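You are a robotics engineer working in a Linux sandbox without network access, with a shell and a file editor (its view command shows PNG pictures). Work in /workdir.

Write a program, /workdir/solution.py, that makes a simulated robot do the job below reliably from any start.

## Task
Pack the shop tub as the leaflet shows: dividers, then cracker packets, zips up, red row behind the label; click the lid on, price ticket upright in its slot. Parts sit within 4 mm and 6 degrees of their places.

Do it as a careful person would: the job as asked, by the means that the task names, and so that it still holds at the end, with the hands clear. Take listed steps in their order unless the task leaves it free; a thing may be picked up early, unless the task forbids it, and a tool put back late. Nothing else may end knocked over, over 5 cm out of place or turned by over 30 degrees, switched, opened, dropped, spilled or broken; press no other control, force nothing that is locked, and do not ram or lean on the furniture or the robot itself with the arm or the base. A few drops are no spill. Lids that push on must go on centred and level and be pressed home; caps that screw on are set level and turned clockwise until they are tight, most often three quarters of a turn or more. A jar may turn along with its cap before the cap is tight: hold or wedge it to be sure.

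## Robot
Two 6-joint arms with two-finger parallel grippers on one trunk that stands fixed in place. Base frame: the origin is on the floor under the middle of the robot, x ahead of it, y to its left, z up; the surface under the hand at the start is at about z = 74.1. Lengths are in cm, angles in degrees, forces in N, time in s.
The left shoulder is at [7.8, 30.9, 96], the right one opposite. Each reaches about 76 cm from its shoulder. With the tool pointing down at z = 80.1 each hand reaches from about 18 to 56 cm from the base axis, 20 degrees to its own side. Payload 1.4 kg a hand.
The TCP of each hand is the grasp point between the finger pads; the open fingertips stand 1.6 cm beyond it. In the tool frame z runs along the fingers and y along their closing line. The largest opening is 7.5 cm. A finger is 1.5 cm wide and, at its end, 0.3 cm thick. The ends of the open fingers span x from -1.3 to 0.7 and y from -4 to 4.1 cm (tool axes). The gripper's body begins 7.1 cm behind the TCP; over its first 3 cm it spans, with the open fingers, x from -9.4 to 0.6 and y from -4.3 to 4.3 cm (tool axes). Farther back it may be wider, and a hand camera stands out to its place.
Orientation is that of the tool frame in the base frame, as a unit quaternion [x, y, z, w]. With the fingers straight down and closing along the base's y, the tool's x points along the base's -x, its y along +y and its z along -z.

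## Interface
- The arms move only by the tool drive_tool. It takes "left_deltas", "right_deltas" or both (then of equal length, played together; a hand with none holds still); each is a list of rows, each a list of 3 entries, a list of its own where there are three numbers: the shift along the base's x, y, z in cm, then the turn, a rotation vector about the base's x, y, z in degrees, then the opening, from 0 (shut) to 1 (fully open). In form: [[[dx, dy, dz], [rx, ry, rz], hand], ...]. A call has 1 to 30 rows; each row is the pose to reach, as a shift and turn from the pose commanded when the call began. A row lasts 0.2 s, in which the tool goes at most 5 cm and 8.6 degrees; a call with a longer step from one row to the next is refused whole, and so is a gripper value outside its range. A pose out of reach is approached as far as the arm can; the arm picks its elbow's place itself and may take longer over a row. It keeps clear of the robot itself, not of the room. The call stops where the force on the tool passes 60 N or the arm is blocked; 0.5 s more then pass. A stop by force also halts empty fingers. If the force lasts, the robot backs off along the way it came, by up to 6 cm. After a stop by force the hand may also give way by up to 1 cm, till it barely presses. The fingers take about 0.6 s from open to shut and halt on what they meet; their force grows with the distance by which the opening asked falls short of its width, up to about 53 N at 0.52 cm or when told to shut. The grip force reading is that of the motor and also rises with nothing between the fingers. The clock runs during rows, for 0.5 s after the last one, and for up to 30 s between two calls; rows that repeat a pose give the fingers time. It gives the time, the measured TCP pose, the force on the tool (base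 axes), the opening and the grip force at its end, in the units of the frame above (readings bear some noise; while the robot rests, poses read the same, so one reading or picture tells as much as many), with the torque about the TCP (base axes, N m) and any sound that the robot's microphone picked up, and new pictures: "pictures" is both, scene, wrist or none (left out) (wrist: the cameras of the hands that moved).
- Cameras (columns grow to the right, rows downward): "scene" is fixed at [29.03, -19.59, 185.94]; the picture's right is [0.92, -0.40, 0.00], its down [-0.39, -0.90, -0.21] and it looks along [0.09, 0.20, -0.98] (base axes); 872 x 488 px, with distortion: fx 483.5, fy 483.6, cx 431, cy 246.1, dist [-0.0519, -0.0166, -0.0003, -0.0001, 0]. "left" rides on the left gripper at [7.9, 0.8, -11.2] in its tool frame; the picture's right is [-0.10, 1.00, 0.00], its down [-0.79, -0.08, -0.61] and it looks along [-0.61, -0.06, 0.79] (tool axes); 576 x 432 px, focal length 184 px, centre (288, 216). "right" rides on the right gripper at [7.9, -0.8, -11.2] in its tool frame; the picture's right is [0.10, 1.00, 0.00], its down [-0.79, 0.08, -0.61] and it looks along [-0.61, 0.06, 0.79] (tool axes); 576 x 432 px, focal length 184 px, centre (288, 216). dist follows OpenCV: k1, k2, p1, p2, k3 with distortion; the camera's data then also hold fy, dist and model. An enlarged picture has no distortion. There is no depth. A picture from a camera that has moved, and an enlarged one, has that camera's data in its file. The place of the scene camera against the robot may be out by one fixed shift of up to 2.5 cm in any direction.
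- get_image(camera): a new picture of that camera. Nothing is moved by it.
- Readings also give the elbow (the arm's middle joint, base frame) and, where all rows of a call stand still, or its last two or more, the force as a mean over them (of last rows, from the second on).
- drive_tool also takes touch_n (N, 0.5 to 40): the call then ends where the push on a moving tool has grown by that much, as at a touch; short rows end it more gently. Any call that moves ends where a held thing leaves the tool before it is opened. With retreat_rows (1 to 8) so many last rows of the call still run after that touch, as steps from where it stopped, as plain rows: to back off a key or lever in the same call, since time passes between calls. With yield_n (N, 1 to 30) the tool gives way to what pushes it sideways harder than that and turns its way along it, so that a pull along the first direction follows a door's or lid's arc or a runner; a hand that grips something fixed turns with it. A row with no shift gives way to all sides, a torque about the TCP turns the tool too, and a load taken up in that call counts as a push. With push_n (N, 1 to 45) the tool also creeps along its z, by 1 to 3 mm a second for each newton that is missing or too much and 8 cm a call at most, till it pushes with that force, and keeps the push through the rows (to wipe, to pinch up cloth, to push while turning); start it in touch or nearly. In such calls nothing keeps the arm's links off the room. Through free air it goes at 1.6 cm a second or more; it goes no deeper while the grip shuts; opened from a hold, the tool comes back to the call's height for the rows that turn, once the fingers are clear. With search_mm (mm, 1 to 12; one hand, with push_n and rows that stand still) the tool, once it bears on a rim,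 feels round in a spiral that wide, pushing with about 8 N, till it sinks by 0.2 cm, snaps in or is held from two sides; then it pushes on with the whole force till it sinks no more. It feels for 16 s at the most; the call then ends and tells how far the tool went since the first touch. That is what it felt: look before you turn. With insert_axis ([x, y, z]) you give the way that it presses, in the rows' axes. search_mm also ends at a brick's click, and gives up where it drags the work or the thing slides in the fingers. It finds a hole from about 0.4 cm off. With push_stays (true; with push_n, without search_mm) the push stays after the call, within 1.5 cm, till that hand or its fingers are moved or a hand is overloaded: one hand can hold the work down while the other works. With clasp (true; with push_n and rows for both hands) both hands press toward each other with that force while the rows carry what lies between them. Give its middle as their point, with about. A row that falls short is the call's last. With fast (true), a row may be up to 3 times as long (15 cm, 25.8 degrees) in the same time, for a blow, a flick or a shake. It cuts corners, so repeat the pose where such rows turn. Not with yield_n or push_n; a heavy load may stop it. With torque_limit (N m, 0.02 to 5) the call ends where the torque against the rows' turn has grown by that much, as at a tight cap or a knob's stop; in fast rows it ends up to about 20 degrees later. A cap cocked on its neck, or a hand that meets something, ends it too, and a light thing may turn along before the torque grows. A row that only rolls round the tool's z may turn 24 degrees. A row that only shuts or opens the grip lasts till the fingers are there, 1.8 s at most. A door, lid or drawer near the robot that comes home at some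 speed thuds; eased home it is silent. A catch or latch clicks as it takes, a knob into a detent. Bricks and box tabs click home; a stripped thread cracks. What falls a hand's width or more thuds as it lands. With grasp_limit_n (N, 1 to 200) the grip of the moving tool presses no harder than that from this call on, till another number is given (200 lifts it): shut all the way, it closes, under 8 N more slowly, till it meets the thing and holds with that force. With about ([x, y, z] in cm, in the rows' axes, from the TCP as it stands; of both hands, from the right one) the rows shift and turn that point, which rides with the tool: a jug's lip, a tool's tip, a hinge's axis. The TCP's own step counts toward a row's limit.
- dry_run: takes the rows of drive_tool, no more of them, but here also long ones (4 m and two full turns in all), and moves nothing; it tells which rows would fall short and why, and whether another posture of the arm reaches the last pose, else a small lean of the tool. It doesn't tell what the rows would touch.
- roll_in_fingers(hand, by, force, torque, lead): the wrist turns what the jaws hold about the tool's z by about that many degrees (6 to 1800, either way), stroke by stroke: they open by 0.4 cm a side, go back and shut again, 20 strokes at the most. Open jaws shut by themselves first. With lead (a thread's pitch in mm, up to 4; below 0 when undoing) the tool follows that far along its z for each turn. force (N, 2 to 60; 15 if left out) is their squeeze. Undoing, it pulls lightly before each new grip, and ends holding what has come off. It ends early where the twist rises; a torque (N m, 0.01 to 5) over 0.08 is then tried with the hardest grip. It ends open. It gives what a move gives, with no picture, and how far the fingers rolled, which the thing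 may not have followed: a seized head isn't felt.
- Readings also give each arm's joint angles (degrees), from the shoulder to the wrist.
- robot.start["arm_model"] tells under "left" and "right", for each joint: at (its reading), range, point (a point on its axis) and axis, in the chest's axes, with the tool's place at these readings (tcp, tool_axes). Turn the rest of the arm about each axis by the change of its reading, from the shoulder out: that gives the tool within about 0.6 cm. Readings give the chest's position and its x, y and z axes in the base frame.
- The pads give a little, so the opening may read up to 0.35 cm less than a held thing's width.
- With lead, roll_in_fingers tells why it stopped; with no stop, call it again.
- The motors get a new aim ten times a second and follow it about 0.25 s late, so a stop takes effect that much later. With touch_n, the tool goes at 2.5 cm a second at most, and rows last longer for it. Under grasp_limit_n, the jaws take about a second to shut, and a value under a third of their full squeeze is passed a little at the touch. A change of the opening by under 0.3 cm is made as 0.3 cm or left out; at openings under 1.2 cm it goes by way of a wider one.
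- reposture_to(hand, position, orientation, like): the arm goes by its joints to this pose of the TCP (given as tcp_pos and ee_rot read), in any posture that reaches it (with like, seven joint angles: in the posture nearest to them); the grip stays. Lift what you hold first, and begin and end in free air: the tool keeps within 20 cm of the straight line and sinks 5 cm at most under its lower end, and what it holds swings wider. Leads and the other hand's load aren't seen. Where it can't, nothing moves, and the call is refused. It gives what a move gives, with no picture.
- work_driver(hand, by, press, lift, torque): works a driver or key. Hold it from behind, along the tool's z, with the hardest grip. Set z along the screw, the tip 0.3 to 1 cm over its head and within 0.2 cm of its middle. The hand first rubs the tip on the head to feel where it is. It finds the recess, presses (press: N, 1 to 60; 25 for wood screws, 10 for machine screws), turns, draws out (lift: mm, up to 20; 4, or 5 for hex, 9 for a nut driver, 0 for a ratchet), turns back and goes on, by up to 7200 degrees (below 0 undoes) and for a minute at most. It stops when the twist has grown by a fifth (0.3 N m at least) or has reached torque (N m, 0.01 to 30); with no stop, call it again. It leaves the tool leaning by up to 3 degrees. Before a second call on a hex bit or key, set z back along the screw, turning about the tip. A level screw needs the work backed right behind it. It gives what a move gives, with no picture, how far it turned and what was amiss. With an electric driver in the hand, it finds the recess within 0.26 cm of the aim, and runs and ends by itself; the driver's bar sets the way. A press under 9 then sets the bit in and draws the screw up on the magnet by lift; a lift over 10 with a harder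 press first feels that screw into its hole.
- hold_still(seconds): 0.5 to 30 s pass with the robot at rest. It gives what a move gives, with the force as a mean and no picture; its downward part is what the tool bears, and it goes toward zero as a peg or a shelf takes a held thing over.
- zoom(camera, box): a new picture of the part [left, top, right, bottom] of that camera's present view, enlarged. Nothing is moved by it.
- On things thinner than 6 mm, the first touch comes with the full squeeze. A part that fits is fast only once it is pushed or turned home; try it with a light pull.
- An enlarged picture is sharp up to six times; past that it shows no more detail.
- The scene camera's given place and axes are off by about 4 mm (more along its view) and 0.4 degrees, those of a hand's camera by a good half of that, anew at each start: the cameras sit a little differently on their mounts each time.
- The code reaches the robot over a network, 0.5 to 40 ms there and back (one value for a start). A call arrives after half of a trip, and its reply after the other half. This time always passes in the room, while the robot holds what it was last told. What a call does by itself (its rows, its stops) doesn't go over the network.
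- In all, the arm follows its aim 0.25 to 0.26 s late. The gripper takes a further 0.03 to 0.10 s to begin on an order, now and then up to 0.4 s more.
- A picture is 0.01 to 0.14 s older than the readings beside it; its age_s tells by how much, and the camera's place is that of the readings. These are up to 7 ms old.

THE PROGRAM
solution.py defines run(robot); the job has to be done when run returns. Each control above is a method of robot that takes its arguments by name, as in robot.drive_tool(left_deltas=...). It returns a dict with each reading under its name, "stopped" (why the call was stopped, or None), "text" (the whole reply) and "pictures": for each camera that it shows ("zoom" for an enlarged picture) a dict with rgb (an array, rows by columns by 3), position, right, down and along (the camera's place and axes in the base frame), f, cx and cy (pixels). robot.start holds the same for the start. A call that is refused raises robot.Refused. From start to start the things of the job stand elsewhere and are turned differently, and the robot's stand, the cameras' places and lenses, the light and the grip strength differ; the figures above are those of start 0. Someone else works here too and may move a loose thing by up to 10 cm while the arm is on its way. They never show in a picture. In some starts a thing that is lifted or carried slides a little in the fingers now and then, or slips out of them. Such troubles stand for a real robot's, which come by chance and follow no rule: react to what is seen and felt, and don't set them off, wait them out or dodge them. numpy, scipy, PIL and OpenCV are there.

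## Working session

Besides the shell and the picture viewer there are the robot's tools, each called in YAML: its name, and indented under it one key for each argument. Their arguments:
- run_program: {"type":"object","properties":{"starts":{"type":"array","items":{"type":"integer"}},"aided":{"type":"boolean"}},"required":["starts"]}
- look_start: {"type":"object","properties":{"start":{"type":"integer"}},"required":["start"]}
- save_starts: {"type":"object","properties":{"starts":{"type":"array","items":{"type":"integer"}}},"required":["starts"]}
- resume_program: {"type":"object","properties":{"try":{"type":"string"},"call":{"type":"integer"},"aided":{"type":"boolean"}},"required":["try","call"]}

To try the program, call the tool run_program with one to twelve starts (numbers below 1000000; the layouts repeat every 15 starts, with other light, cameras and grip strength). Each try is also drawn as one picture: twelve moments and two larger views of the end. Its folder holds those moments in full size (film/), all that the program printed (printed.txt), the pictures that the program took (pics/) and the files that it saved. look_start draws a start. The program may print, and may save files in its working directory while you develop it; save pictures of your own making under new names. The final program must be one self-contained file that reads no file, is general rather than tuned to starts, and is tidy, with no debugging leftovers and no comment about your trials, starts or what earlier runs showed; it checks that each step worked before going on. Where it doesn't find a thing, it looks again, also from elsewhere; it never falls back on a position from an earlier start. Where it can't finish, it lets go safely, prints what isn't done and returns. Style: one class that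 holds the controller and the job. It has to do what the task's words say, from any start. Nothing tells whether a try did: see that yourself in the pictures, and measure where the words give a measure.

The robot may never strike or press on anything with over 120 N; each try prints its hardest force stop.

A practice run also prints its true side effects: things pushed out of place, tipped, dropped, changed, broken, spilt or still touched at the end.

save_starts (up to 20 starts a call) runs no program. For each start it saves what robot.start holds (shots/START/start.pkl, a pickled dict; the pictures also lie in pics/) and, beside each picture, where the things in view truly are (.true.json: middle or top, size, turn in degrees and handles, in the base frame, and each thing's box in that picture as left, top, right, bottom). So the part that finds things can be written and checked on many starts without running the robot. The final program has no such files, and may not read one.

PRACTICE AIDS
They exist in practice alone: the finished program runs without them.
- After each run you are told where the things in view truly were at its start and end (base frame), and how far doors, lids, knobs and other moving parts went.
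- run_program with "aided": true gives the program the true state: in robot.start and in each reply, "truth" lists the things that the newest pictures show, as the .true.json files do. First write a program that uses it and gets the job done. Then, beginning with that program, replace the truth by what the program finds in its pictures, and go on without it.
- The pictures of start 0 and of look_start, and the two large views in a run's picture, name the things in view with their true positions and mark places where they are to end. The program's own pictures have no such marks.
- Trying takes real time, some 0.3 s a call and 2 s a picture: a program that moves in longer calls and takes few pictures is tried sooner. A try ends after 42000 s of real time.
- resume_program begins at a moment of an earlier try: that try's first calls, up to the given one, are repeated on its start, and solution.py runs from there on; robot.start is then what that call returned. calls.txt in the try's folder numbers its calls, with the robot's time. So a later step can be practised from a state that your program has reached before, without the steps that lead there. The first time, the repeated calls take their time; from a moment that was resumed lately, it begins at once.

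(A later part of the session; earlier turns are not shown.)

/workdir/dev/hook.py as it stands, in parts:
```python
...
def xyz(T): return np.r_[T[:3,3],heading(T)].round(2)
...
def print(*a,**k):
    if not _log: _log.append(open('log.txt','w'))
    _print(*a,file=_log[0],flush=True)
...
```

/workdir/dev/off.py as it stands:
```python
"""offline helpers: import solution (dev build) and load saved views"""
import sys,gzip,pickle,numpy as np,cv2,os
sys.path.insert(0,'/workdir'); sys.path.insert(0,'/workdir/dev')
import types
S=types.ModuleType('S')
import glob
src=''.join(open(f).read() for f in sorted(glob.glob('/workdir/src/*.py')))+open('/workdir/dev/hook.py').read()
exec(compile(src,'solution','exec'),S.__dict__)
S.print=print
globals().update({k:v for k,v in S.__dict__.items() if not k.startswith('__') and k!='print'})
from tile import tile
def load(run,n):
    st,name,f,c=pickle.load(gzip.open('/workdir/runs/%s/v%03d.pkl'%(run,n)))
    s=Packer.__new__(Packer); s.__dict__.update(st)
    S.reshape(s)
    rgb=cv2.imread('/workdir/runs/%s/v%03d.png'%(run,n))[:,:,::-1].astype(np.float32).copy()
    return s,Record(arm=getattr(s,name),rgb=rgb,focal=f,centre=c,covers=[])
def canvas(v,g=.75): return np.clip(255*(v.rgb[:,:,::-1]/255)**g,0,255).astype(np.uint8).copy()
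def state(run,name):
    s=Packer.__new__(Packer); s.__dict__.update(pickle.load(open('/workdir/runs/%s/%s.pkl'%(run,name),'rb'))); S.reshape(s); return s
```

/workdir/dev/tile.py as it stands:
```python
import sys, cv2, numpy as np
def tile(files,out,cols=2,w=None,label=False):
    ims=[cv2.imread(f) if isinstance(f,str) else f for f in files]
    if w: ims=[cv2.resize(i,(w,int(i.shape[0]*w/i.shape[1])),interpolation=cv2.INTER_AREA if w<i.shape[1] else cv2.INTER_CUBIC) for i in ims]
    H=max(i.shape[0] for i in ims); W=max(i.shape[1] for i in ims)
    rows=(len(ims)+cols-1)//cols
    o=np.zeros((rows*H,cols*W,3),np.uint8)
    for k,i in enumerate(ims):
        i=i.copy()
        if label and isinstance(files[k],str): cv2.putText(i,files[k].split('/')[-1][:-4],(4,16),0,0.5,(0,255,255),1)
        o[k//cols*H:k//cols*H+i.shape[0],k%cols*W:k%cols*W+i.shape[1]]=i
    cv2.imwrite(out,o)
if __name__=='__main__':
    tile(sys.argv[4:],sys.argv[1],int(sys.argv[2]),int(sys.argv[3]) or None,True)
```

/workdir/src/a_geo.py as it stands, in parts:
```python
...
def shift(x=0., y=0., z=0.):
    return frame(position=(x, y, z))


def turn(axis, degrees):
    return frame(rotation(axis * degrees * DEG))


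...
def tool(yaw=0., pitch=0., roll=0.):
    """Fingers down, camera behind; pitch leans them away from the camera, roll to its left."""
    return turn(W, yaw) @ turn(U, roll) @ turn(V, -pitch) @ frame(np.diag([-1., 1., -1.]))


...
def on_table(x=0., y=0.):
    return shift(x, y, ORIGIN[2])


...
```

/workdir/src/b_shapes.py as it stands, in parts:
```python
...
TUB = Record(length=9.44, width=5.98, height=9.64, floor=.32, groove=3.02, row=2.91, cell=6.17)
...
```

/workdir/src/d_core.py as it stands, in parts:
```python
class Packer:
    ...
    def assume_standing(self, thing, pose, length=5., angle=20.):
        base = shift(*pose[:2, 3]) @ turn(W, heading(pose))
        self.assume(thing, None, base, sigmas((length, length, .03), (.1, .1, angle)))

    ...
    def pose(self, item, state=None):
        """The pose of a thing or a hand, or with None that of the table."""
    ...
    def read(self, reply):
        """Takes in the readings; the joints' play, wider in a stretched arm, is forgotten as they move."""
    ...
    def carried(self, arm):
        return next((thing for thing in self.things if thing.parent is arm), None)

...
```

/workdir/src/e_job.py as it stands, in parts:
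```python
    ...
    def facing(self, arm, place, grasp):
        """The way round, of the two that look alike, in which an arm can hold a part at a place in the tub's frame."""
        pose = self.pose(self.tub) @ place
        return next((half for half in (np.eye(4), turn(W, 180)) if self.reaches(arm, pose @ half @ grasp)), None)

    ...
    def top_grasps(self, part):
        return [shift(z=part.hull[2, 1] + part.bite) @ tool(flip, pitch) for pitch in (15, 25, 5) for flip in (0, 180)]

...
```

View /tmp/a.png

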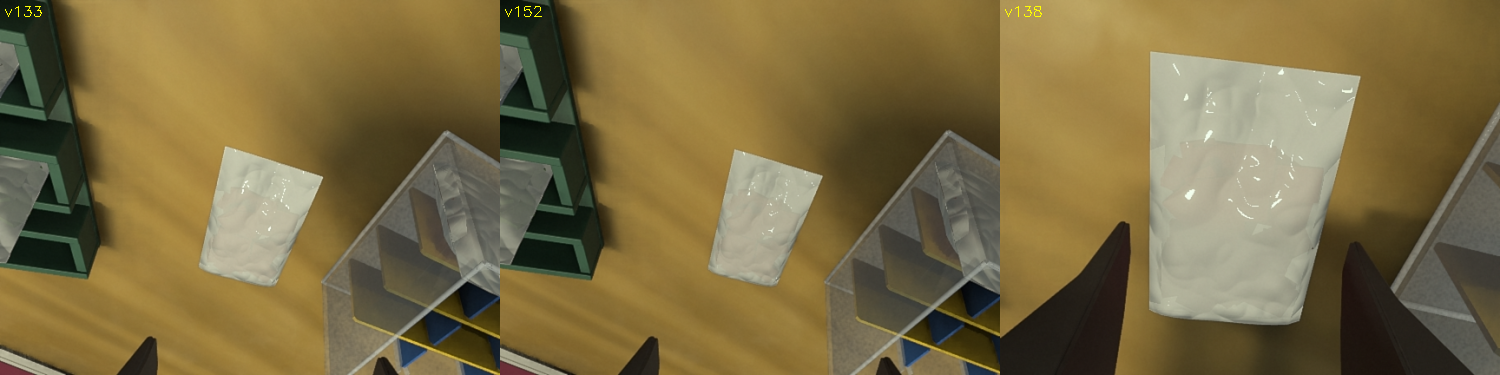

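```bash
cd /workdir && cat > dev/lands.py <<'EOF'
import re,sys,glob
for f in sorted(glob.glob('/workdir/runs/%s_*/log.txt'%sys.argv[1])):
    for blk in open(f).read().split('=== STEP ')[1:]:
        if 'SLIP at' not in blk: continue
        n=blk.split()[0]; sl=re.findall(r'SLIP at step \d+ (.*) t (\S+) (\[.*\])',blk); m=re.findall(r'# made out .* v (\d+) (\[.*\]) (yaw \S+ tilt \S+) M (\S+)',blk)
        if len(sys.argv)>2 and sys.argv[2] not in sl[0][0]: continue
        S=re.findall(r"# safest risk (\S+) (?:\('(.).*op (\S+)'|None)",blk); end=re.findall(r'SAVED (s\d\d|fail\d*) t (\S+)',blk)
        r=lambda x:' '.join('%.0f'%float(k) for k in x.strip('[]').split()[:3])
        print(f.split('start')[1][:-8],n,sl[0][0].split()[-1][:3],'' if '# drop' in blk else 'REAL','from',r(sl[0][2]),'to',*((r(m[min(1,len(m)-1)][1]),m[min(1,len(m)-1)][2].replace('yaw ','y').replace('tilt ','t')) if m else ()),'|',' '.join('%s%s/%s'%(b,c,a) for a,b,c in S[:6] if c!='0.0'),'n%d sl%d'%(len(S),len(sl)),end and ('%.0fs'%(float(end[0][1])-float(sl[0][1])),'FAIL'*('f' in end[0][0])))
EOF
python3 dev/lands.py 052 | tr -d "(),'"
```

```text
55 8 pac  from 34 -4 89 to 41 -1 82 y179 t90 | r2.8/4.2 r2.8/4.0 r2.8/4.1 n10 sl1 811s FAIL
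57 8 pac  from 42 -4 88 to 54 -8 81 y91 t32 | /inf l2.8/103.1 l2.8/75.8 n9 sl1 618s FAIL
65 7 pac  from 37 -47 81 to 37 -46 79 y-73 t1 | r2.0/0.0 n1 sl1 161s 
65 9 pac REAL from 44 -12 87 to 40 -17 75 y-79 t90 | r6.4/0.0 r6.4/1.9 r6.4/1.9 r6.4/0.0 n23 sl1 2651s FAIL
65 11 pac  from 45 -28 87 to 65 -34 78 y-104 t146 | r2.0/0.0 n1 sl1 353s 
65 14 pac  from 44 -22 85 to 52 -24 75 y110 t90 | r6.4/4.8 r6.4/0.0 n3 sl1 295s 
65 16 pac  from 40 -28 84 to 38 -32 79 y-73 t2 | r2.0/0.0 n1 sl1 154s 
65 18 pac REAL from 49 -35 81 to 49 -36 79 y-71 t2 | r2.0/0.0 n1 sl1 161s 
65 20 lid  from 55 7 86 to 63 16 74 y99 t173 | /inf /inf l2.6/0.0 /inf n8 sl2 532s 
65 21 tic  from 37 -1 87 to 65 -13 77 y174 t96 |  n0 sl1 964s FAIL
66 8 pac  from 50 -31 80 to 50 -31 79 y50 t1 | r2.0/0.0 n1 sl1 166s 
66 10 pac  from 36 -7 85 to 36 -7 83 y88 t24 | r2.0/0.0 n1 sl1 152s 
66 15 pac  from 45 -3 88 to 49 -1 75 y-172 t89 | r6.4/0.0 n1 sl1 182s 
66 16 pac  from 55 -26 82 to 54 -26 79 y-130 t1 | r2.0/0.0 n1 sl1 159s 
66 20 lid  from 37 -2 86 to 37 -2 83 y88 t175 | /inf r2.6/0.0 n3 sl1 286s 
66 21 tic  from 37 -2 91 to 41 4 84 y-71 t86 |  n0 sl1 1434s FAIL
67 4 div REAL from 42 5 87 to 43 10 76 y-89 t28 |  n0 sl1 1836s FAIL
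68 9 pac  from 57 -24 84 to 54 -25 80 y87 t55 | r2.0/7.1 r6.4/40.4 r6.4/25.5 n39 sl2 3230s FAIL
68 10 pac  from 36 -8 84 to 36 -5 82 y89 t61 | l2.0/0.0 n1 sl1 160s 
68 14 pac REAL from 52 -27 75 to 53 -19 75 y-99 t90 | r6.4/0.0 r6.4/0.0 r6.4/0.0 r6.4/0.0 r6.4/0.4 r6.4/0.5 n22 sl1 2391s FAIL
68 15 pac  from 51 -41 82 to 51 -41 79 y-94 t1 | r2.0/0.0 n1 sl1 153s 
68 16 pac  from 47 -27 81 to 47 -28 79 y86 t1 | r2.0/0.0 n1 sl1 152s 
68 20 lid  from 59 17 85 to 63 27 73 y-73 t179 | /inf /inf /inf n7 sl1 414s 
68 21 tic  from 37 -2 87 to 56 -11 77 y-160 t125 |  n0 sl1 878s FAIL
71 7 pac  from 38 -13 88 to 42 -20 78 y81 t1 | r2.0/0.0 n1 sl1 160s 
71 10 pac  from 36 -7 85 to 36 -7 79 y-90 t1 |  n0 sl1 88s 
71 13 pac  from 38 -7 85 to 38 -7 83 y91 t25 | r2.0/0.0 n1 sl1 154s 
71 16 pac  from 41 -7 85 to 41 -7 79 y91 t1 |  n0 sl1 94s 
71 20 lid  from 37 -1 86 to 40 2 85 y-77 t5 | l2.6/0.0 n1 sl1 156s 
71 21 tic  from 37 -1 89 to 41 3 84 y93 t92 |  n0 sl1 1280s FAIL
75 9 pac  from 33 5 86 to 33 4 84 y91 t26 | r2.0/0.0 n1 sl1 147s 
75 12 pac  from 56 -18 86 to 67 -16 76 y131 t82 | /inf /inf r6.4/1.6 n33 sl1 2623s FAIL
75 14 pac REAL from 49 -20 75 to 49 -20 79 y-62 t11 | r2.0/0.0 n1 sl1 167s 
75 15 pac  from 39 5 84 to 38 4 79 y91 t16 |  n0 sl1 569s 
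75 16 pac  from 44 -23 81 to 44 -23 79 y120 t1 | r2.0/0.0 n1 sl1 172s 
75 20 lid  from 58 18 85 to 61 28 76 y-68 t0 | l2.6/0.0 n1 sl1 122s 
75 21 tic  from 42 30 85 to 46 30 77 y-138 t146 |  n0 sl1 971s FAIL
76 7 pac  from 33 -7 85 to 33 -8 79 y91 t2 |  n0 sl1 86s 
76 10 pac  from 51 -17 80 to 51 -17 79 y50 t4 | r2.0/0.0 n1 sl1 158s 
76 15 pac  from 43 0 89 to 46 1 75 y-179 t90 | r6.4/33.6 r6.4/2.0 r6.4/6.7 n18 sl1 1605s FAIL
77 9 pac  from 50 -14 85 to 47 -13 75 y39 t91 | r6.4/0.0 n1 sl1 182s 
77 11 pac  from 36 -2 85 to 36 -1 79 y-90 t5 | l2.0/0.0 n1 sl1 224s 
77 13 pac  from 41 -22 87 to 37 -22 75 y-82 t90 | r6.4/0.0 n1 sl1 215s 
77 16 pac  from 45 -23 85 to 46 -30 79 y62 t70 | r6.4/7.1 r6.4/6.0 r6.4/0.0 n5 sl1 467s FAIL
```

```bash
cd /workdir && cat src/c_vision.py; cat dev/t_hunt.py
```

```text
# ---------------------------------------------------------------- fitting models to pictures

def project(view, points):
    return view.focal * points[..., :2] / np.maximum(points[..., 2:], .5) + view.centre


def channels(rgb):
    return np.concatenate([rgb, rgb.min(-1, keepdims=True), rgb.max(-1, keepdims=True)], -1)


def hidden(points, eye, blocks):
    rays = eye - points
    rays[np.abs(rays) < 1e-6] = 1e-6
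    enter = (blocks[None, :, :, 0] + .03 - points[:, None]) / rays[:, None]
    leave = (blocks[None, :, :, 1] - .03 - points[:, None]) / rays[:, None]
    near, far = np.minimum(enter, leave).max(2), np.maximum(enter, leave).min(2)
    return ((far > near) & (far > 0) & (near < 1)).any(1)


def showing(edges, blocks, pose):
    """The samples that their own thing does not hide; pose is the thing's in the camera's frame."""
    eye = inverse(pose)[:3, 3]
    rays = eye - edges[:, POINT]
    edges = edges[(rays * edges[:, FACE]).sum(1) * (rays * edges[:, OTHER]).sum(1) <= 0]
    return edges[~hidden(edges[:, POINT], eye, blocks)]


def bulge(edges, scale):
    """How many px a rounded or thin edge shows beside its middle line; blur widens the thinnest."""
    return np.hypot(edges[:, RADIUS] * scale, .9 * (edges[:, RADIUS] > 0))


def outline(view, edges, pose):
    """Where samples lie in the picture, the way in which their tint rises, and their px per cm."""
    points = apply(pose, edges[:, POINT])
    spot = project(view, points)
    along, inward = ((project(view, points + .01 * way @ pose[:3, :3].T) - spot) * 100
                     for way in (edges[:, ALONG], -edges[:, FACE] - edges[:, OTHER]))
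    stretch = np.linalg.norm(along, axis=-1) + 1e-9
    normal = along[..., ::-1] * (-1, 1) / stretch[..., None]
    normal *= np.where((inward * normal).sum(-1) < 0, -1, 1)[..., None]
    scale = view.focal / np.maximum(points[..., 2], .5)
    return spot - normal * bulge(edges, scale)[:, None], normal, scale, stretch


def visible(view, shape, pose):
    edges = showing(shape.edges, shape.inner, pose)
    spot, _, scale, stretch = outline(view, edges, pose)
    inside = ((spot > 4) & (spot < np.array(view.rgb.shape[1::-1]) - 5)).all(1)
    edges = edges[inside & (scale < view.focal / 2) & (stretch > .2 * scale)]
    for cover, blocks in view.covers:
        back = inverse(cover)
        edges = edges[~hidden(apply(back @ pose, edges[:, POINT]), back[:3, 3], blocks)]
    return edges


def match(view, edges, pose, reach):
    """For each sample the best edge across it within reach px: its place, normal and quality."""
    spot, normal, scale, stretch = outline(view, edges, pose)
    across = np.arange(-reach - 6, reach + 6.1, .5)
    along = np.linspace(-.2, .2, 5) * stretch[:, None]
    grid = (spot[:, None, None] + across[:, None] * normal[:, None, None]
            + along[:, :, None, None] * (normal[:, ::-1] * (1, -1))[:, None, None])
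    grid = grid.astype(np.float32).reshape(len(spot), -1, 2)
    strips = cv2.remap(view.rgb, grid[..., 0], grid[..., 1], cv2.INTER_LINEAR, borderMode=cv2.BORDER_REPLICATE)
    strips = channels(strips.reshape(len(spot), 5, len(across), 3).mean(1))
    profiles = np.einsum('noc,nmc->mno', strips, TINT_MIX[edges[:, TINT].astype(int)])
    answer = gaussian_filter1d(profiles, 2., order=1).max(0) * 5
    bars = edges[:, BAR] > 0
    if bars.any():
        smooth = gaussian_filter1d(profiles[0, bars], 2.)
        flank = np.round(np.clip(1.6 * edges[bars, BAR] * scale[bars], 3, 9) + 1).astype(int)[:, None]
        low, high = (np.take_along_axis(smooth, np.clip(np.arange(len(across)) + way * flank, 0, len(across) - 1), 1)
                     for way in (-1, 1))
        answer[bars] = smooth - (low + high) / 2 - np.abs(high - low) / 4
    peak = (answer > np.roll(answer, 1, 1)) & (answer >= np.roll(answer, -1, 1)) & (np.abs(across) <= reach)
    merit = peak * np.maximum(answer, 0) ** .7 * np.exp(-.7 * (across / reach) ** 2)
    rows, best = np.arange(len(spot)), np.clip(merit.argmax(1), 1, len(across) - 2)
    before, top, after = (answer[rows, best + k] for k in (-1, 0, 1))
    offset = across[best] + .25 * np.clip((before - after) / np.minimum(before - 2 * top + after, -1e-6), -1, 1)
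    quality = (merit[rows, best] > 0) * np.clip((top - 2) / 8, 0, 1) * edges[:, WEIGHT]
    return spot + offset[:, None] * normal, normal, quality


def linearise(view, edges, pose, spots, normal):
    """How far the spots lie from the samples in px, and how a twist of the pose changes that."""
    points = apply(pose, edges[:, POINT])
    scale = view.focal / np.maximum(points[:, 2], .5)
    slope = np.c_[normal, -(normal * points[:, :2]).sum(1) / points[:, 2]] * scale[:, None] @ pose[:3, :3]
    miss = ((spots - project(view, points)) * normal).sum(1) + bulge(edges, scale)
    return miss, np.c_[slope, np.cross(edges[:, POINT], slope)], scale


def fit(view, shape, expected, spread, pose=None, reach=None):
    """Fits a model near its expected pose; score is the share of its visible edges that agree."""
    pose = expected if pose is None else pose
    prior = np.linalg.inv(spread + 1e-9 * np.eye(6))
    edges = visible(view, shape, pose)
    if reach is None and len(edges):
        _, slope, _ = linearise(view, edges, pose, *outline(view, edges, pose)[:2])
        reach = np.clip(2.5 * np.sqrt(((slope @ spread) * slope).sum(1).mean()), 4, 26)
    while len(edges) > 5:
        spots, normal, quality = match(view, edges, pose, round(reach))
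        width = max(.5, reach / 3)
        for _ in range(5):
            miss, slope, scale = linearise(view, edges, pose, spots, normal)
            slack = np.maximum(width, edges[:, ROUGH] * scale / 2)
            noise = 6 * (width ** 2 + (6 * edges[:, ROUGH] ** 2 * scale) ** 2)
            weight = quality / (1 + (miss / slack) ** 2) ** 2 / noise
            information, pull = slope.T @ (slope * weight[:, None]), slope.T @ (weight * miss)
            step = np.linalg.solve(information + prior, pull - prior @ untwist(inverse(expected) @ pose))
            pose = pose @ twist(step)
        if reach < 2.5:
            agreed = (quality * (np.abs(miss) < np.maximum(1.2, edges[:, ROUGH] * scale))).sum()
            away, shown = untwist(inverse(expected) @ pose), edges[:, WEIGHT].sum()
            return Record(pose=pose, information=information, pull=pull - information @ step, agreed=agreed,
                          shown=shown, score=agreed / shown, surprise=away @ prior @ away)
        reach *= .68
        edges = visible(view, shape, pose)
    return Record(pose=pose, information=np.zeros((6, 6)), pull=np.zeros(6), agreed=0, shown=0, score=0, surprise=0)


def direction_maps(view, tint, slack):
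    """For 16 directions: how clearly the tint rises that way near each px, less mere clutter."""
    plane = cv2.GaussianBlur(channels(view.rgb) @ TINT_MIX[tint, 0], (0, 0), 1.)
    gx, gy = (cv2.Sobel(plane, cv2.CV_32F, *way, ksize=3) / 8 for way in ((1, 0), (0, 1)))
    strength = np.clip((np.hypot(gx, gy) - .8) / 3, 0, 1)
    angle = np.arctan2(gy, gx)
    disc = cv2.getStructuringElement(cv2.MORPH_ELLIPSE, (2 * slack + 1, 2 * slack + 1))
    maps = np.array([cv2.GaussianBlur(cv2.dilate(strength * (np.cos(angle - k * np.pi / 8) > .95), disc), (0, 0),
                                      slack / 2) for k in range(16)])
    return maps - .7 * maps.mean(0)


def search(view, shape, poses, places, slack, count):
    """The likeliest of the poses (in the camera's frame) when moved to each of the places."""
    maps, found = {}, []
    size = np.array(view.rgb.shape[1::-1])
    for pose in poses:
        edges = showing(shape.edges, shape.inner, frame(pose[:3, :3], pose[:3, 3] + places.mean(0)))
        edges = edges[np.linspace(0, len(edges) - 1, min(len(edges), 130)).astype(int)]
        points = apply(pose, edges[:, POINT]) + places[:, None]
        spot = project(view, points)
        along, inward = (project(view, points + .01 * way @ pose[:3, :3].T) - spot
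                         for way in (edges[:, ALONG], -edges[:, FACE] - edges[:, OTHER]))
        side = np.sign(inward[..., 1] * along[..., 0] - inward[..., 0] * along[..., 1])
        way = np.round(np.arctan2(side * along[..., 0], -side * along[..., 1]) * 8 / np.pi).astype(int) % 16
        inside = ((spot >= 0) & (spot < size - 1)).all(-1) & (points[..., 2] > 2)
        column, row = np.clip(spot + .5, 0, size - 1).astype(int).transpose(2, 0, 1)
        total = np.zeros(len(places))
        for tint in np.unique(edges[:, TINT]).astype(int):
            if tint not in maps:
                maps[tint] = direction_maps(view, tint, slack)
            own = edges[:, TINT] == tint
            total += (maps[tint][way[:, own], row[:, own], column[:, own]] * inside[:, own]) @ edges[own, WEIGHT]
        total /= edges[:, WEIGHT].sum()
        found += [(total[k], frame(pose[:3, :3], pose[:3, 3] + places[k])) for k in np.argsort(-total)[:3 * count]]
    best = []
    for _, pose in sorted(found, key=lambda item: -item[0]):
        if all(np.linalg.norm(untwist(inverse(pose) @ other) / sigmas(1.8, 12)) > 1 for other in best):
            best.append(pose)
            if len(best) == count:
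                break
    return best



# ---------------------------------------------------------------- making out a fallen part

def wrinkles(first, second):
    """Points on grey, patterned surfaces, from two views taken a little apart."""
    def blur(plane, size=2.5):
        return cv2.GaussianBlur(plane, (0, 0), size)

    one, two = (np.tanh((blur(plane, .7) - blur(plane)) / .06)
                for plane in (np.log(view.rgb.mean(2) + 10) for view in (first, second)))
    rows, columns = np.indices(one.shape)
    rays = np.dstack([(np.dstack([columns, rows]) - first.centre) / first.focal, np.ones(one.shape)])
    rays = rays @ first.eye[:3, :3].T
    rays /= np.minimum(rays[..., 2:], -.1)
    levels, likeness = ORIGIN[2] - first.eye[2, 3] + np.arange(-1, 16, .2), []
    for level in levels:
        spots = project(second, apply(inverse(second.eye), first.eye[:3, 3] + rays * level))
        other = cv2.remap(two, spots.astype(np.float32), None, cv2.INTER_LINEAR)
        likeness.append(blur(one * other) / np.sqrt((blur(one ** 2) + .005) * (blur(other ** 2) + .005)))
    colour = blur(first.rgb, 1.)
    plain = blur(np.float32(np.ptp(colour, axis=2) < .22 * colour.max(2)), 1.5) > .85
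    sure = (np.max(likeness, axis=0) > .85) & plain
    return first.eye[:3, 3] + rays[sure] * levels[np.argmax(likeness, axis=0)[sure], None]


def thinned(points):
    """One point for each small cube that holds several."""
    _, cubes, counts = np.unique(points // .4, axis=0, return_inverse=True, return_counts=True)
    sums = np.zeros((len(counts), 3))
    np.add.at(sums, cubes.ravel(), points)
    return (sums / counts[:, None])[counts > 4]


def cells_of(space, points):
    return np.ravel_multi_index(((points - space.low) / space.step + .5).astype(int).T, space.size, 'clip').T


def rate_sheets(views, space, sheet, poses):
    """How well the views bear out a rectangle at each pose: by edges along its rim and points on its faces."""
    turns = Rotation.from_rotvec(poses[:, 3:]).as_matrix().transpose(0, 2, 1)
    rim, faces, halo = (poses[:, None, :3] + points @ turns for points in (sheet.rim, sheet.faces, 1.5 * sheet.rim))
    cells, inner = cells_of(space, rim), cells_of(space, faces)
    total = space.skin[inner].mean(1) - .5 * space.skin[cells_of(space, halo)].mean(1)
    total -= np.maximum(space.taken[inner].mean(1) - .25, 0) + np.maximum(ORIGIN[2] - .3 - rim[..., 2].min(1), 0)
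    for view in views:
        spot = project(view, apply(inverse(view.eye), rim))
        sides = spot.reshape(len(spot), 4, -1, 2)
        x, y = (sides[:, :, -1] - sides[:, :, 0]).T
        sense = np.sign(x[0] * y[1] - y[0] * x[1])
        way = np.round(np.arctan2(sense * x, -sense * y).T * 8 / np.pi).astype(int) % 16
        within = np.clip(spot, 0, np.array(view.rgb.shape[1::-1]) - 1)
        column, row = (within + .5).astype(int).transpose(2, 0, 1)
        shown = view.open[cells] & (within == spot).all(-1)
        total += np.where(shown, view.maps[way.repeat(sides.shape[2], 1), row, column], .08).mean(1) / len(views)
    return total


def sift(views, space, edges, count):
    """The likeliest poses of a flat thing that lies anyhow within a space, each both ways up."""
    rng, tint = np.random.default_rng(0), int(edges[0, TINT])
    points = edges[edges[:, TINT] == tint, POINT]
    half = np.ptp(points, axis=0) / 2
    thin, last = half.argmin(), space.low + space.step * np.array(space.size)
    corners = np.insert([(-1, -1), (1, -1), (1, 1), (-1, 1), (-1, -1)], thin, 0, axis=1) * half
    rim = np.vstack([np.linspace(start, end, 11)[1::2] for start, end in zip(corners, corners[1:])])
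    face, depth = np.vstack([.75 * rim, .35 * rim[1::3]]), .8 * half * (np.arange(3) == thin)
    sheet, pool = Record(rim=rim, faces=np.vstack([face + depth, face - depth])), []
    for view in views:
        view.maps = direction_maps(view, tint, int(np.clip(.45 * view.focal / (view.eye[2, 3] - ORIGIN[2]), 2, 9)))
    for resting in [1, 2] * 2 + [None] * 32:
        middles = rng.uniform(space.low + (3, 3, 0), last - 3, (20000, 3))
        turns = Rotation.from_quat(rng.normal(size=(len(middles), 4)))
        if resting:
            turns = Rotation.from_rotvec(rng.uniform(0, 2 * np.pi, (len(middles), 1)) * W)
            turns, middles[:, 2] = turns * Rotation.from_rotvec(resting % 2 * 90 * DEG * U), ORIGIN[2] + half[resting]
        poses = np.c_[middles, turns.as_rotvec()]
        pool.append(poses[np.argsort(-rate_sheets(views, space, sheet, poses))[:100]])
    poses = np.vstack(pool)
    rates = rate_sheets(views, space, sheet, poses)
    for stride in np.geomspace(.8, .15, 60):
        tried = poses + stride * sigmas(.65, 10) * rng.normal(size=poses.shape)
        gain = np.maximum(rate_sheets(views, space, sheet, tried) - rates, 0)
        poses[gain > 0], rates = tried[gain > 0], rates + gain
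    best = []
    for pose in map(twist, poses[np.argsort(-rates)]):
        if len(best) < count and all(cdist(apply(pose, corners), apply(other, corners)).min(0).max() > 1.5
                                     for other in best):
            best.append(pose)
    return [pose @ turn(U, over) @ shift(*half - points.max(0)) for pose in best for over in (0, 180)]


def fit_skin(points, pose, spread, width):
    """Draws a packet's skin to the points near it; gives the pose, its spread and the points' number."""
    expected, prior = pose, np.linalg.inv(spread)
    for _ in range(4):
        local = apply(inverse(pose), points)
        heights = local @ SKIN.equations[:, :3].T + SKIN.equations[:, 3]
        miss, normal = heights.max(1), SKIN.equations[heights.argmax(1), :3]
        slope, near = np.c_[normal, np.cross(local, normal)], np.exp(-(miss / width) ** 2)
        information = slope.T @ (slope * near[:, None]) / (12 * width ** 2) + prior
        pull = slope.T @ (near * miss) / (12 * width ** 2) - prior @ untwist(inverse(expected) @ pose)
        pose = pose @ twist(np.linalg.solve(information, pull))
    return pose, np.linalg.inv(information), near.sum()


def fit_all(views, points, shape, pose):
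    """Fits a model to several views and to points on its skin; a merit of 1 is a clear find."""
    for size in (1., .7, .45, .3):
        spread, agreed, shown = np.diag(sigmas(.6 * size, 6 * size) ** 2), 0., 15. * len(views)
        pose, spread, covered = fit_skin(points, pose, spread, .2 + size / 3)
        for view in views:
            found = fit(view, shape, inverse(view.eye) @ pose, spread)
            pose, spread = view.eye @ found.pose, np.linalg.inv(np.linalg.inv(spread) + found.information)
            spread += np.diag(sigmas(.04, .2) ** 2)
            agreed, shown = agreed + found.agreed, shown + found.shown
    return Record(pose=pose, agreed=agreed, score=agreed / shown, covered=covered, merit=1.4 * agreed / shown + covered / 400)
import sys,time; sys.path.insert(0,'/workdir/dev')
from off import *
run=sys.argv[1]; known={}; ims=[]; only=[int(a) for a in sys.argv[2:]]
kf='/workdir/runs/%s/known.pkl'%run
if only: known=pickle.load(open(kf,'rb'))
for f in sorted(glob.glob('/workdir/runs/%s/drop*.pkl'%run)):
    k=int(f[-6:-4])
    if only and k not in only: continue
    st,part,fell,views,new=pickle.load(open(f,'rb')); s=Packer.__new__(Packer); s.__dict__.update(st); reshape(s)
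    for kk,(i,p) in known.items():
        if kk<k: s.assume(s.things[i],None,inverse(on_table())@p,np.zeros(6))
    for v in views:
        v.rgb=v.rgb.astype(np.float32); v.covers+=[(inverse(v.eye)@p,s.things[i].shape.blocks) for kk,(i,p) in known.items() if kk<k]
    part.shape={'lon':long_model,'sho':short_model,'tic':ticket_model}.get(part.name[:3],lambda u:packet_model())(False)
    part.wrinkled='packet' in part.name and len(views)!=5
    t=time.time(); b=s.make_out(views,part,fell[:3,3],15); mid=lambda p:apply(p,part.hull.mean(1))
    print(k,part.name[:8],'%.0fs'%(time.time()-t),mid(b.pose).round(1),'yaw %.0f tilt %.0f'%(heading(b.pose),np.degrees(np.arccos(b.pose[2,2]))),'n %.0f sc %.2f cov %.0f M %.2f'%(b.agreed,b.score,b.covered,b.merit),'rank',[x is b for x in s.fits].index(True),'flip %.2f'%s.fits[[x is b for x in s.fits].index(True)^1].merit,
       'next',np.array(max([(x.merit,x.score,x.covered) for x in s.fits if np.linalg.norm(mid(x.pose)-mid(b.pose))>2],default=0)).round(2),new[:1],flush=True)
    if b.merit>.9 and not only: known[k]=[t is part for t in s.things].index(True),b.pose
    row=[]
    for v in views[::2]:
        im=canvas(v); draw(im,v,part.shape,inverse(v.eye)@b.pose); c=project(v,apply(inverse(v.eye),mid(b.pose))); row.append(cv2.getRectSubPix(im,(220,180),tuple(c.astype(float))))
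    cv2.putText(row[0],str(k),(3,18),0,.6,(0,255,255),2); ims+=row
if not only: pickle.dump(known,open(kf,'wb'))
tile(ims,'/tmp/h_%s.png'%run,6)
```

```bash
cd /workdir && for r in 65:21 66:21 68:21 71:21 75:21 67:4 75:15; do echo "== $r"; awk "/=== STEP ${r#*:} /,/=== STEP $((${r#*:}+1)) /" runs/052_start${r%:*}/log.txt > /tmp/blk; grep -E "^# made" /tmp/blk | head -3 | sed -E 's/ +/ /g; s/# made out [a-z ]* v/v/'; grep -m1 "truth err" /tmp/blk | cut -c1-170; done
```

```text
== 65:21
v 848 [30.5 0.2 76.9] yaw -87 tilt 15 M 0.51 flip 0.46 next 0.48 18s
v 854 [ 65.3 -13.2 77.2] yaw 174 tilt 96 M 0.38 flip 0.28 next 0.36 21s
v 862 [37.3 8.9 75.5] yaw -179 tilt 164 M 0.50 flip 0.49 next 0.50 22s
# truth err [-141.5    0.9  -11.5] yaw 91.0 tilt 12 [(37.7, -0.4, 88.5, 91.0, 12)]
== 66:21
v 379 [39.9 3.5 84.2] yaw -70 tilt 95 M 0.76 flip 0.71 next 0.29 80s
v 387 [41.4 3.9 83.9] yaw -71 tilt 86 M 0.70 flip 0.56 next 0.35 68s
v 393 [40. 3.4 84.1] yaw 109 tilt 94 M 0.66 flip 0.48 next 0.34 55s
# truth err [-140.2   -3.6   -7.4] yaw -71.0 tilt 90 [(40.2, 3.5, 84.8, -71.0, 90)]
== 68:21
v 1188 [ 55.2 -10.6 77.7] yaw -117 tilt 104 M 0.44 flip 0.33 next 0.41 18s
v 1194 [ 55.9 -11.4 77.1] yaw -160 tilt 125 M 0.46 flip 0.36 next 0.38 15s
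v 1202 [30.8 -2.6 75.2] yaw 94 tilt 153 M 0.53 flip 0.34 next 0.39 18s
# truth err [-138.6    1.9  -11.3] yaw 91.0 tilt 13 [(37.1, -1.4, 87.5, 91.0, 13)]
== 71:21
v 312 [ 46.7 -19.3 79.8] yaw 3 tilt 98 M 0.45 flip 0.35 next 0.35 75s
v 320 [40.9 2.7 84.1] yaw 93 tilt 92 M 0.75 flip 0.67 next 0.46 82s
v 328 [40.9 2.7 84. ] yaw 92 tilt 92 M 0.55 flip 0.36 next 0.36 61s
# truth err [-136.2   -2.7   -7.2] yaw -86.0 tilt 90 [(41.4, 3.1, 82.8, -86.0, 90)]
== 75:21
v 721 [44.2 31.4 78. ] yaw -149 tilt 132 M 0.63 flip 0.50 next 0.59 22s
v 729 [46.5 29.8 77.2] yaw -138 tilt 146 M 0.40 flip 0.30 next 0.39 16s
v 737 [49.5 29. 76.7] yaw 44 tilt 150 M 0.53 flip 0.38 next 0.47 24s
# truth err [-134.9  -32.3   -0.2] yaw -127.0 tilt 26 [(41.5, 33.1, 76.8, -127.0, 26)]
== 67:4
v 66 [42.8 9.7 76.6] yaw 91 tilt 29 M 0.79 flip 0.61 next 0.56 51s
v 74 [42.8 9.6 76.5] yaw -89 tilt 28 M 0.80 flip 0.58 next 0.59 39s
v 82 [42.7 9.3 76.5] yaw -89 tilt 25 M 1.09 flip 1.01 next 0.64 77s
# truth err [-139.8   -9.3    0.1] yaw -88.0 tilt 25 [(42.6, 9.2, 75.9, -88.0, 25)]
== 75:15
v 540 [39. 4.6 78.7] yaw 90 tilt 2 M 1.09 flip 0.62 next 0.15 23s
v 548 [37.7 4.5 79. ] yaw 91 tilt 16 M 0.83 flip 0.76 next 0.58 21s
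v 554 [42.4 -0.4 83. ] yaw -65 tilt 118 M 0.28 flip 0.20 next 0.23 22s
# truth err [-133.6   -4.3   -0.4] yaw 91.0 tilt 0 [(40.1, 4.9, 78.6, 91.0, 0), (40.2, -0.7, 78.6, 91.0, 0), (40.4, -6.8, 78.6, 92.0, 0)]
```

```bash
cd /workdir/runs && python3 ../dev/tile.py /tmp/a.png 4 440 052_start66/o{373,375,377,379}.jpg 052_start65/o{842,844,846,848}.jpg 052_start75/o{715,717,719,721}.jpg 052_start67/o0{68,70,72,74}.jpg
```

```text
(no output)
```

View /tmp/a.png

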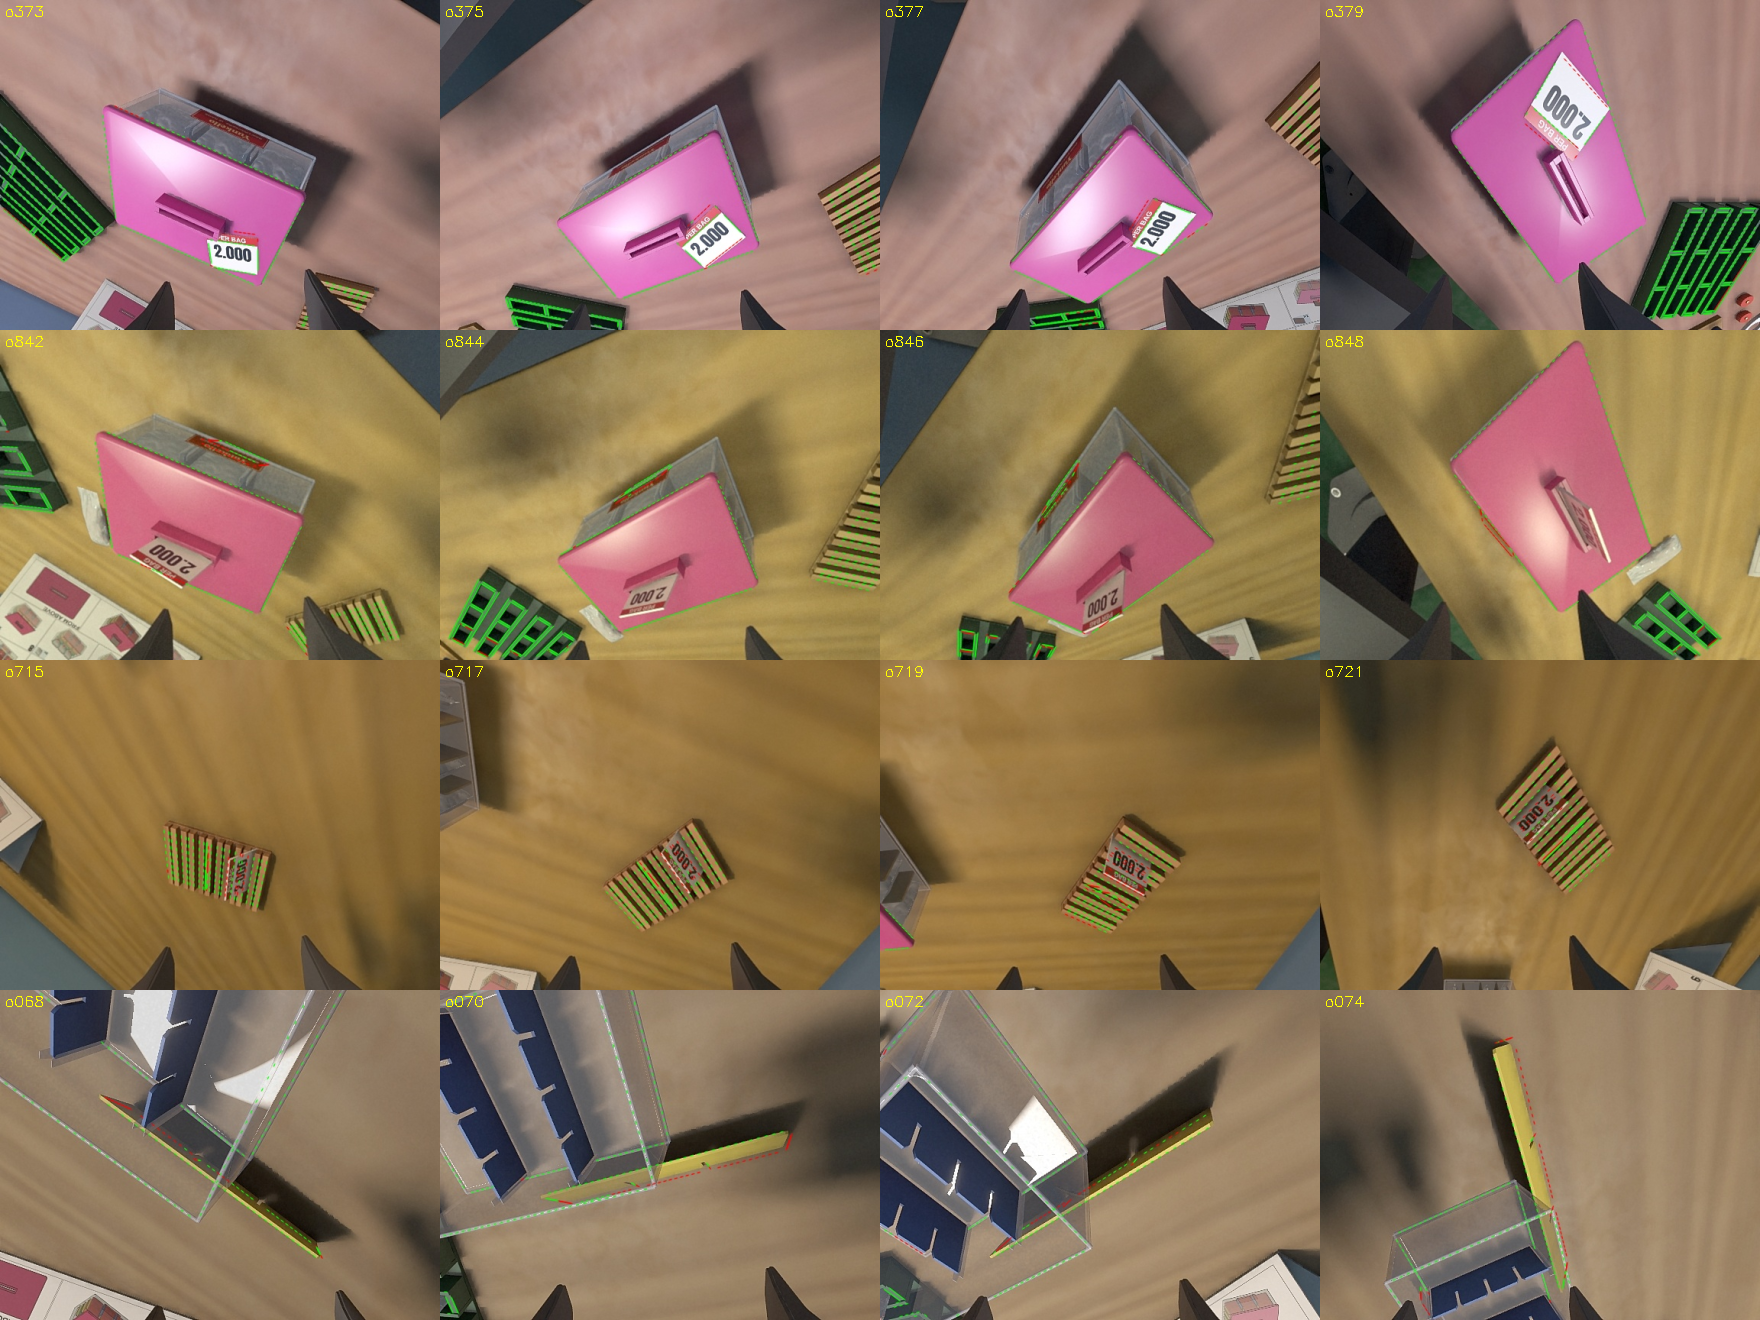

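```bash
cd /workdir && cat > dev/t.py <<'EOF'
from off import *
import time
s=state('052_start77','fail16'); part=s.carried(s.right)
floor=shift(z=TUB.floor)
for arm in s.arms:
    print(arm.name,[[sum(s.facing(arm,shift(0,.7,TUB.height+1)@floor@shift((1-n)*TUB.cell,(row-1.5)*TUB.row),g) is not None for g in s.top_grasps(part)) for n in range(3)] for row in range(4)])
print(xyz(s.pose(s.tub)))
EOF
cd dev && python3 t.py; sed -n 1,135p ../src/a_geo.py | grep -E "^(def|[A-Z_]+ =|import|from)" 
```

```text
left [[4, 6, 6], [2, 4, 6], [2, 4, 6], [0, 2, 4]]
right [[6, 6, 6], [6, 6, 4], [6, 6, 4], [6, 4, 2]]
[ 37.07  -1.54  74.03 -90.46]
from contextlib import suppress
from functools import partial
from itertools import product
from types import SimpleNamespace as Record
import cv2
import numpy as np
from scipy.ndimage import gaussian_filter, gaussian_filter1d
from scipy.optimize import linear_sum_assignment
from scipy.spatial import ConvexHull
from scipy.spatial.distance import cdist
from scipy.spatial.transform import Rotation
ZERO = np.zeros(3)
DEG = np.pi / 180
ORIGIN = np.array([45., 0., 74.])
JOINTS = [0, 1, 3, 4, 5, 6]
SWING = np.arange(-42, 43, 6)
def frame(rotation=np.eye(3), position=ZERO):
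def inverse(pose):
def rotation(vector):
def turn_vector(matrix):
def twist(six):
def untwist(pose):
def shift(x=0., y=0., z=0.):
def turn(axis, degrees):
def apply(pose, points):
def heading(pose):
def blend(start, end, part):
def from_quaternion(q):
def tool(yaw=0., pitch=0., roll=0.):
def sigmas(length, angle):
def on_table(x=0., y=0.):
def box_points(box, spacing=2.5):
def forward(chain, joints, jacobian=False):
def solve_joints(chain, target, joints, limits):
```

```bash
cd /workdir && cat > dev/t.py <<'EOF'
from off import *
import time
s=state('052_start77','fail16'); part=s.carried(s.right)
floor=shift(z=TUB.floor)
for x,y in ((37,-1),(35.5,0),(34,0),(33,0)):
  s.assume_standing(s.tub,on_table(x,y)@turn(W,-90))
  for arm in s.arms:
    print(x,y,arm.name[0],[' '.join(''.join('.#'[s.facing(arm,shift(0,.7,TUB.height+1)@floor@shift((1-n)*TUB.cell,(row-1.5)*TUB.row),shift(z=9.5)@tool(0,p)) is not None] for p in (-8,5,15,25)) for n in range(3)) for row in range(4)])
EOF
cd dev && python3 t.py; cd ..; python3 - <<'EOF'
import json,glob
for n in range(15):
    T=json.load(open(glob.glob('/workdir/shots/%d/pics/*scene*.true.json'%n)[0]))
    T=T if isinstance(T,list) else T.get('things') or list(T.values())[0]
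    print(n,'; '.join('%s %s %s'%(t['name'][:14],[round(k) for k in t.get('centre',t.get('top'))[:2]],[round(k) for k in t['size']] if n<1 or not any(w in t['name'] for w in('tray','tub','rack','lid','leaf')) else '') for t in T if not any(w in t['name'] for w in('packet','divider','ticket','table')) or 'tray' in t['name'] or 'rack' in t['name']).replace(', ',','))
EOF
```

```text
37 -1 l ['..## .### ####', '..## .### .###', '...# ..## .###', '.... ..## ####']
37 -1 r ['#### .### .###', '#### .### ..##', '#### .### ..##', '#### ..## ...#']
35.5 0 l ['..## .### ####', '..## .### ####', '..## .### .###', '...# ..## ####']
35.5 0 r ['#### .### .###', '#### .### ..##', '.### .### ..##', '#### ..## ...#']
34 0 l ['.### .### ####', '..## .### ####', '..## .### .###', '...# ..## ####']
34 0 r ['#### .### .###', '#### .### ..##', '#### .### ..##', '.### .### ...#']
33 0 l ['.### .### ####', '..## .### ####', '..## .### .###', '...# ..## .###']
33 0 r ['#### .### .###', '#### .### ..##', '#### .### ..##', '.### .### ..##']
0 shop tub [52,4] [18,12,9]; red cracker pa [50,-27] [5,2,8]; red cracker pa [55,-16] [5,2,8]; red cracker pa [49,-35] [5,2,8]; orange cracker [43,-23] [5,2,8]; orange cracker [61,-28] [5,2,8]; orange cracker [54,-24] [5,2,8]; green cracker  [51,-19] [5,2,8]; green cracker  [46,-29] [5,2,8]; green cracker  [57,-30] [5,2,8]; white cracker  [58,-22] [5,2,8]; white cracker  [47,-21] [5,2,8]; white cracker  [53,-32] [5,2,8]
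1 shop tub [57,1] ; red cracker pa [51,-25] ; red cracker pa [62,-26] ; red cracker pa [43,-27] ; orange cracker [52,-17] ; orange cracker [54,-36] ; orange cracker [54,-28] ; green cracker  [59,-23] ; green cracker  [48,-22] ; green cracker  [50,-33] ; white cracker  [58,-31] ; white cracker  [55,-20] ; white cracker  [47,-30] 
2 shop tub [54,-7] ; red cracker pa [48,-34] ; red cracker pa [54,-24] ; red cracker pa [46,-42] ; orange cracker [41,-30] ; orange cracker [59,-36] ; orange cracker [52,-32] ; green cracker  [49,-26] ; green cracker  [44,-36] ; green cracker  [55,-38] ; white cracker  [56,-30] ; white cracker  [45,-28] ; white cracker  [51,-40] 
3 shop tub [58,5] ; red cracker pa [50,-18] ; red cracker pa [61,-12] ; red cracker pa [44,-24] ; orange cracker [46,-10] ; orange cracker [59,-26] ; orange cracker [55,-18] ; green cracker  [56,-12] ; green cracker  [45,-17] ; green cracker  [54,-26] ; white cracker  [60,-19] ; white cracker  [51,-11] ; white cracker  [50,-25] 
4 shop tub [54,-2] ; red cracker pa [54,-30] ; red cracker pa [58,-20] ; red cracker pa [53,-39] ; orange cracker [46,-27] ; orange cracker [65,-32] ; orange cracker [58,-28] ; green cracker  [54,-22] ; green cracker  [50,-33] ; green cracker  [61,-34] ; white cracker  [62,-26] ; white cracker  [50,-25] ; white cracker  [57,-36] 
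5 shop tub [57,-12] ; red cracker pa [40,-39] ; red cracker pa [48,-29] ; red cracker pa [38,-47] ; orange cracker [34,-34] ; orange cracker [52,-43] ; orange cracker [45,-38] ; green cracker  [43,-31] ; green cracker  [36,-40] ; green cracker  [47,-44] ; white cracker  [50,-36] ; white cracker  [38,-32] ; white cracker  [43,-46] 
6 shop tub [58,-6] ; red cracker pa [50,-31] ; red cracker pa [62,-32] ; red cracker pa [42,-33] ; orange cracker [51,-23] ; orange cracker [53,-42] ; orange cracker [54,-34] ; green cracker  [58,-29] ; green cracker  [46,-28] ; green cracker  [50,-40] ; white cracker  [58,-37] ; white cracker  [55,-26] ; white cracker  [46,-36] 
7 shop tub [51,5] ; red cracker pa [43,-23] ; red cracker pa [54,-19] ; red cracker pa [37,-28] ; orange cracker [40,-15] ; orange cracker [51,-32] ; orange cracker [48,-24] ; green cracker  [50,-18] ; green cracker  [39,-22] ; green cracker  [46,-31] ; white cracker  [52,-25] ; white cracker  [45,-16] ; white cracker  [41,-29] 
8 shop tub [54,-8] ; red cracker pa [47,-33] ; red cracker pa [57,-26] ; red cracker pa [42,-40] ; orange cracker [43,-26] ; orange cracker [57,-40] ; orange cracker [52,-33] ; green cracker  [52,-26] ; green cracker  [42,-33] ; green cracker  [52,-40] ; white cracker  [57,-33] ; white cracker  [48,-26] ; white cracker  [47,-40] 
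9 shop tub [57,-10] ; red cracker pa [47,-38] ; red cracker pa [54,-28] ; red cracker pa [45,-47] ; orange cracker [40,-34] ; orange cracker [59,-41] ; orange cracker [52,-36] ; green cracker  [49,-30] ; green cracker  [42,-40] ; green cracker  [54,-43] ; white cracker  [56,-34] ; white cracker  [44,-32] ; white cracker  [50,-45] 
10 shop tub [55,-3] ; red cracker pa [50,-26] ; red cracker pa [59,-20] ; red cracker pa [45,-33] ; orange cracker [45,-20] ; orange cracker [59,-34] ; orange cracker [54,-27] ; green cracker  [55,-20] ; green cracker  [45,-26] ; green cracker  [54,-33] ; white cracker  [59,-27] ; white cracker  [50,-20] ; white cracker  [50,-33] 
11 shop tub [54,2] ; red cracker pa [51,-24] ; red cracker pa [62,-20] ; red cracker pa [45,-29] ; orange cracker [48,-16] ; orange cracker [58,-32] ; orange cracker [55,-25] ; green cracker  [57,-18] ; green cracker  [46,-22] ; green cracker  [54,-31] ; white cracker  [60,-26] ; white cracker  [53,-17] ; white cracker  [49,-30] 
12 shop tub [53,11] ; red cracker pa [53,-14] ; red cracker pa [63,-7] ; red cracker pa [48,-20] ; orange cracker [49,-7] ; orange cracker [63,-21] ; orange cracker [58,-14] ; green cracker  [58,-7] ; green cracker  [49,-13] ; green cracker  [58,-20] ; white cracker  [63,-14] ; white cracker  [54,-7] ; white cracker  [53,-20] 
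13 shop tub [51,13] ; red cracker pa [52,-12] ; red cracker pa [62,-6] ; red cracker pa [47,-18] ; orange cracker [48,-5] ; orange cracker [61,-20] ; orange cracker [57,-13] ; green cracker  [58,-6] ; green cracker  [48,-12] ; green cracker  [56,-19] ; white cracker  [62,-13] ; white cracker  [53,-6] ; white cracker  [52,-19] 
14 shop tub [56,-9] ; red cracker pa [50,-40] ; red cracker pa [60,-35] ; red cracker pa [44,-46] ; orange cracker [46,-33] ; orange cracker [58,-49] ; orange cracker [55,-41] ; green cracker  [56,-34] ; green cracker  [45,-40] ; green cracker  [54,-48] ; white cracker  [59,-42] ; white cracker  [51,-34] ; white cracker  [49,-47] 
```

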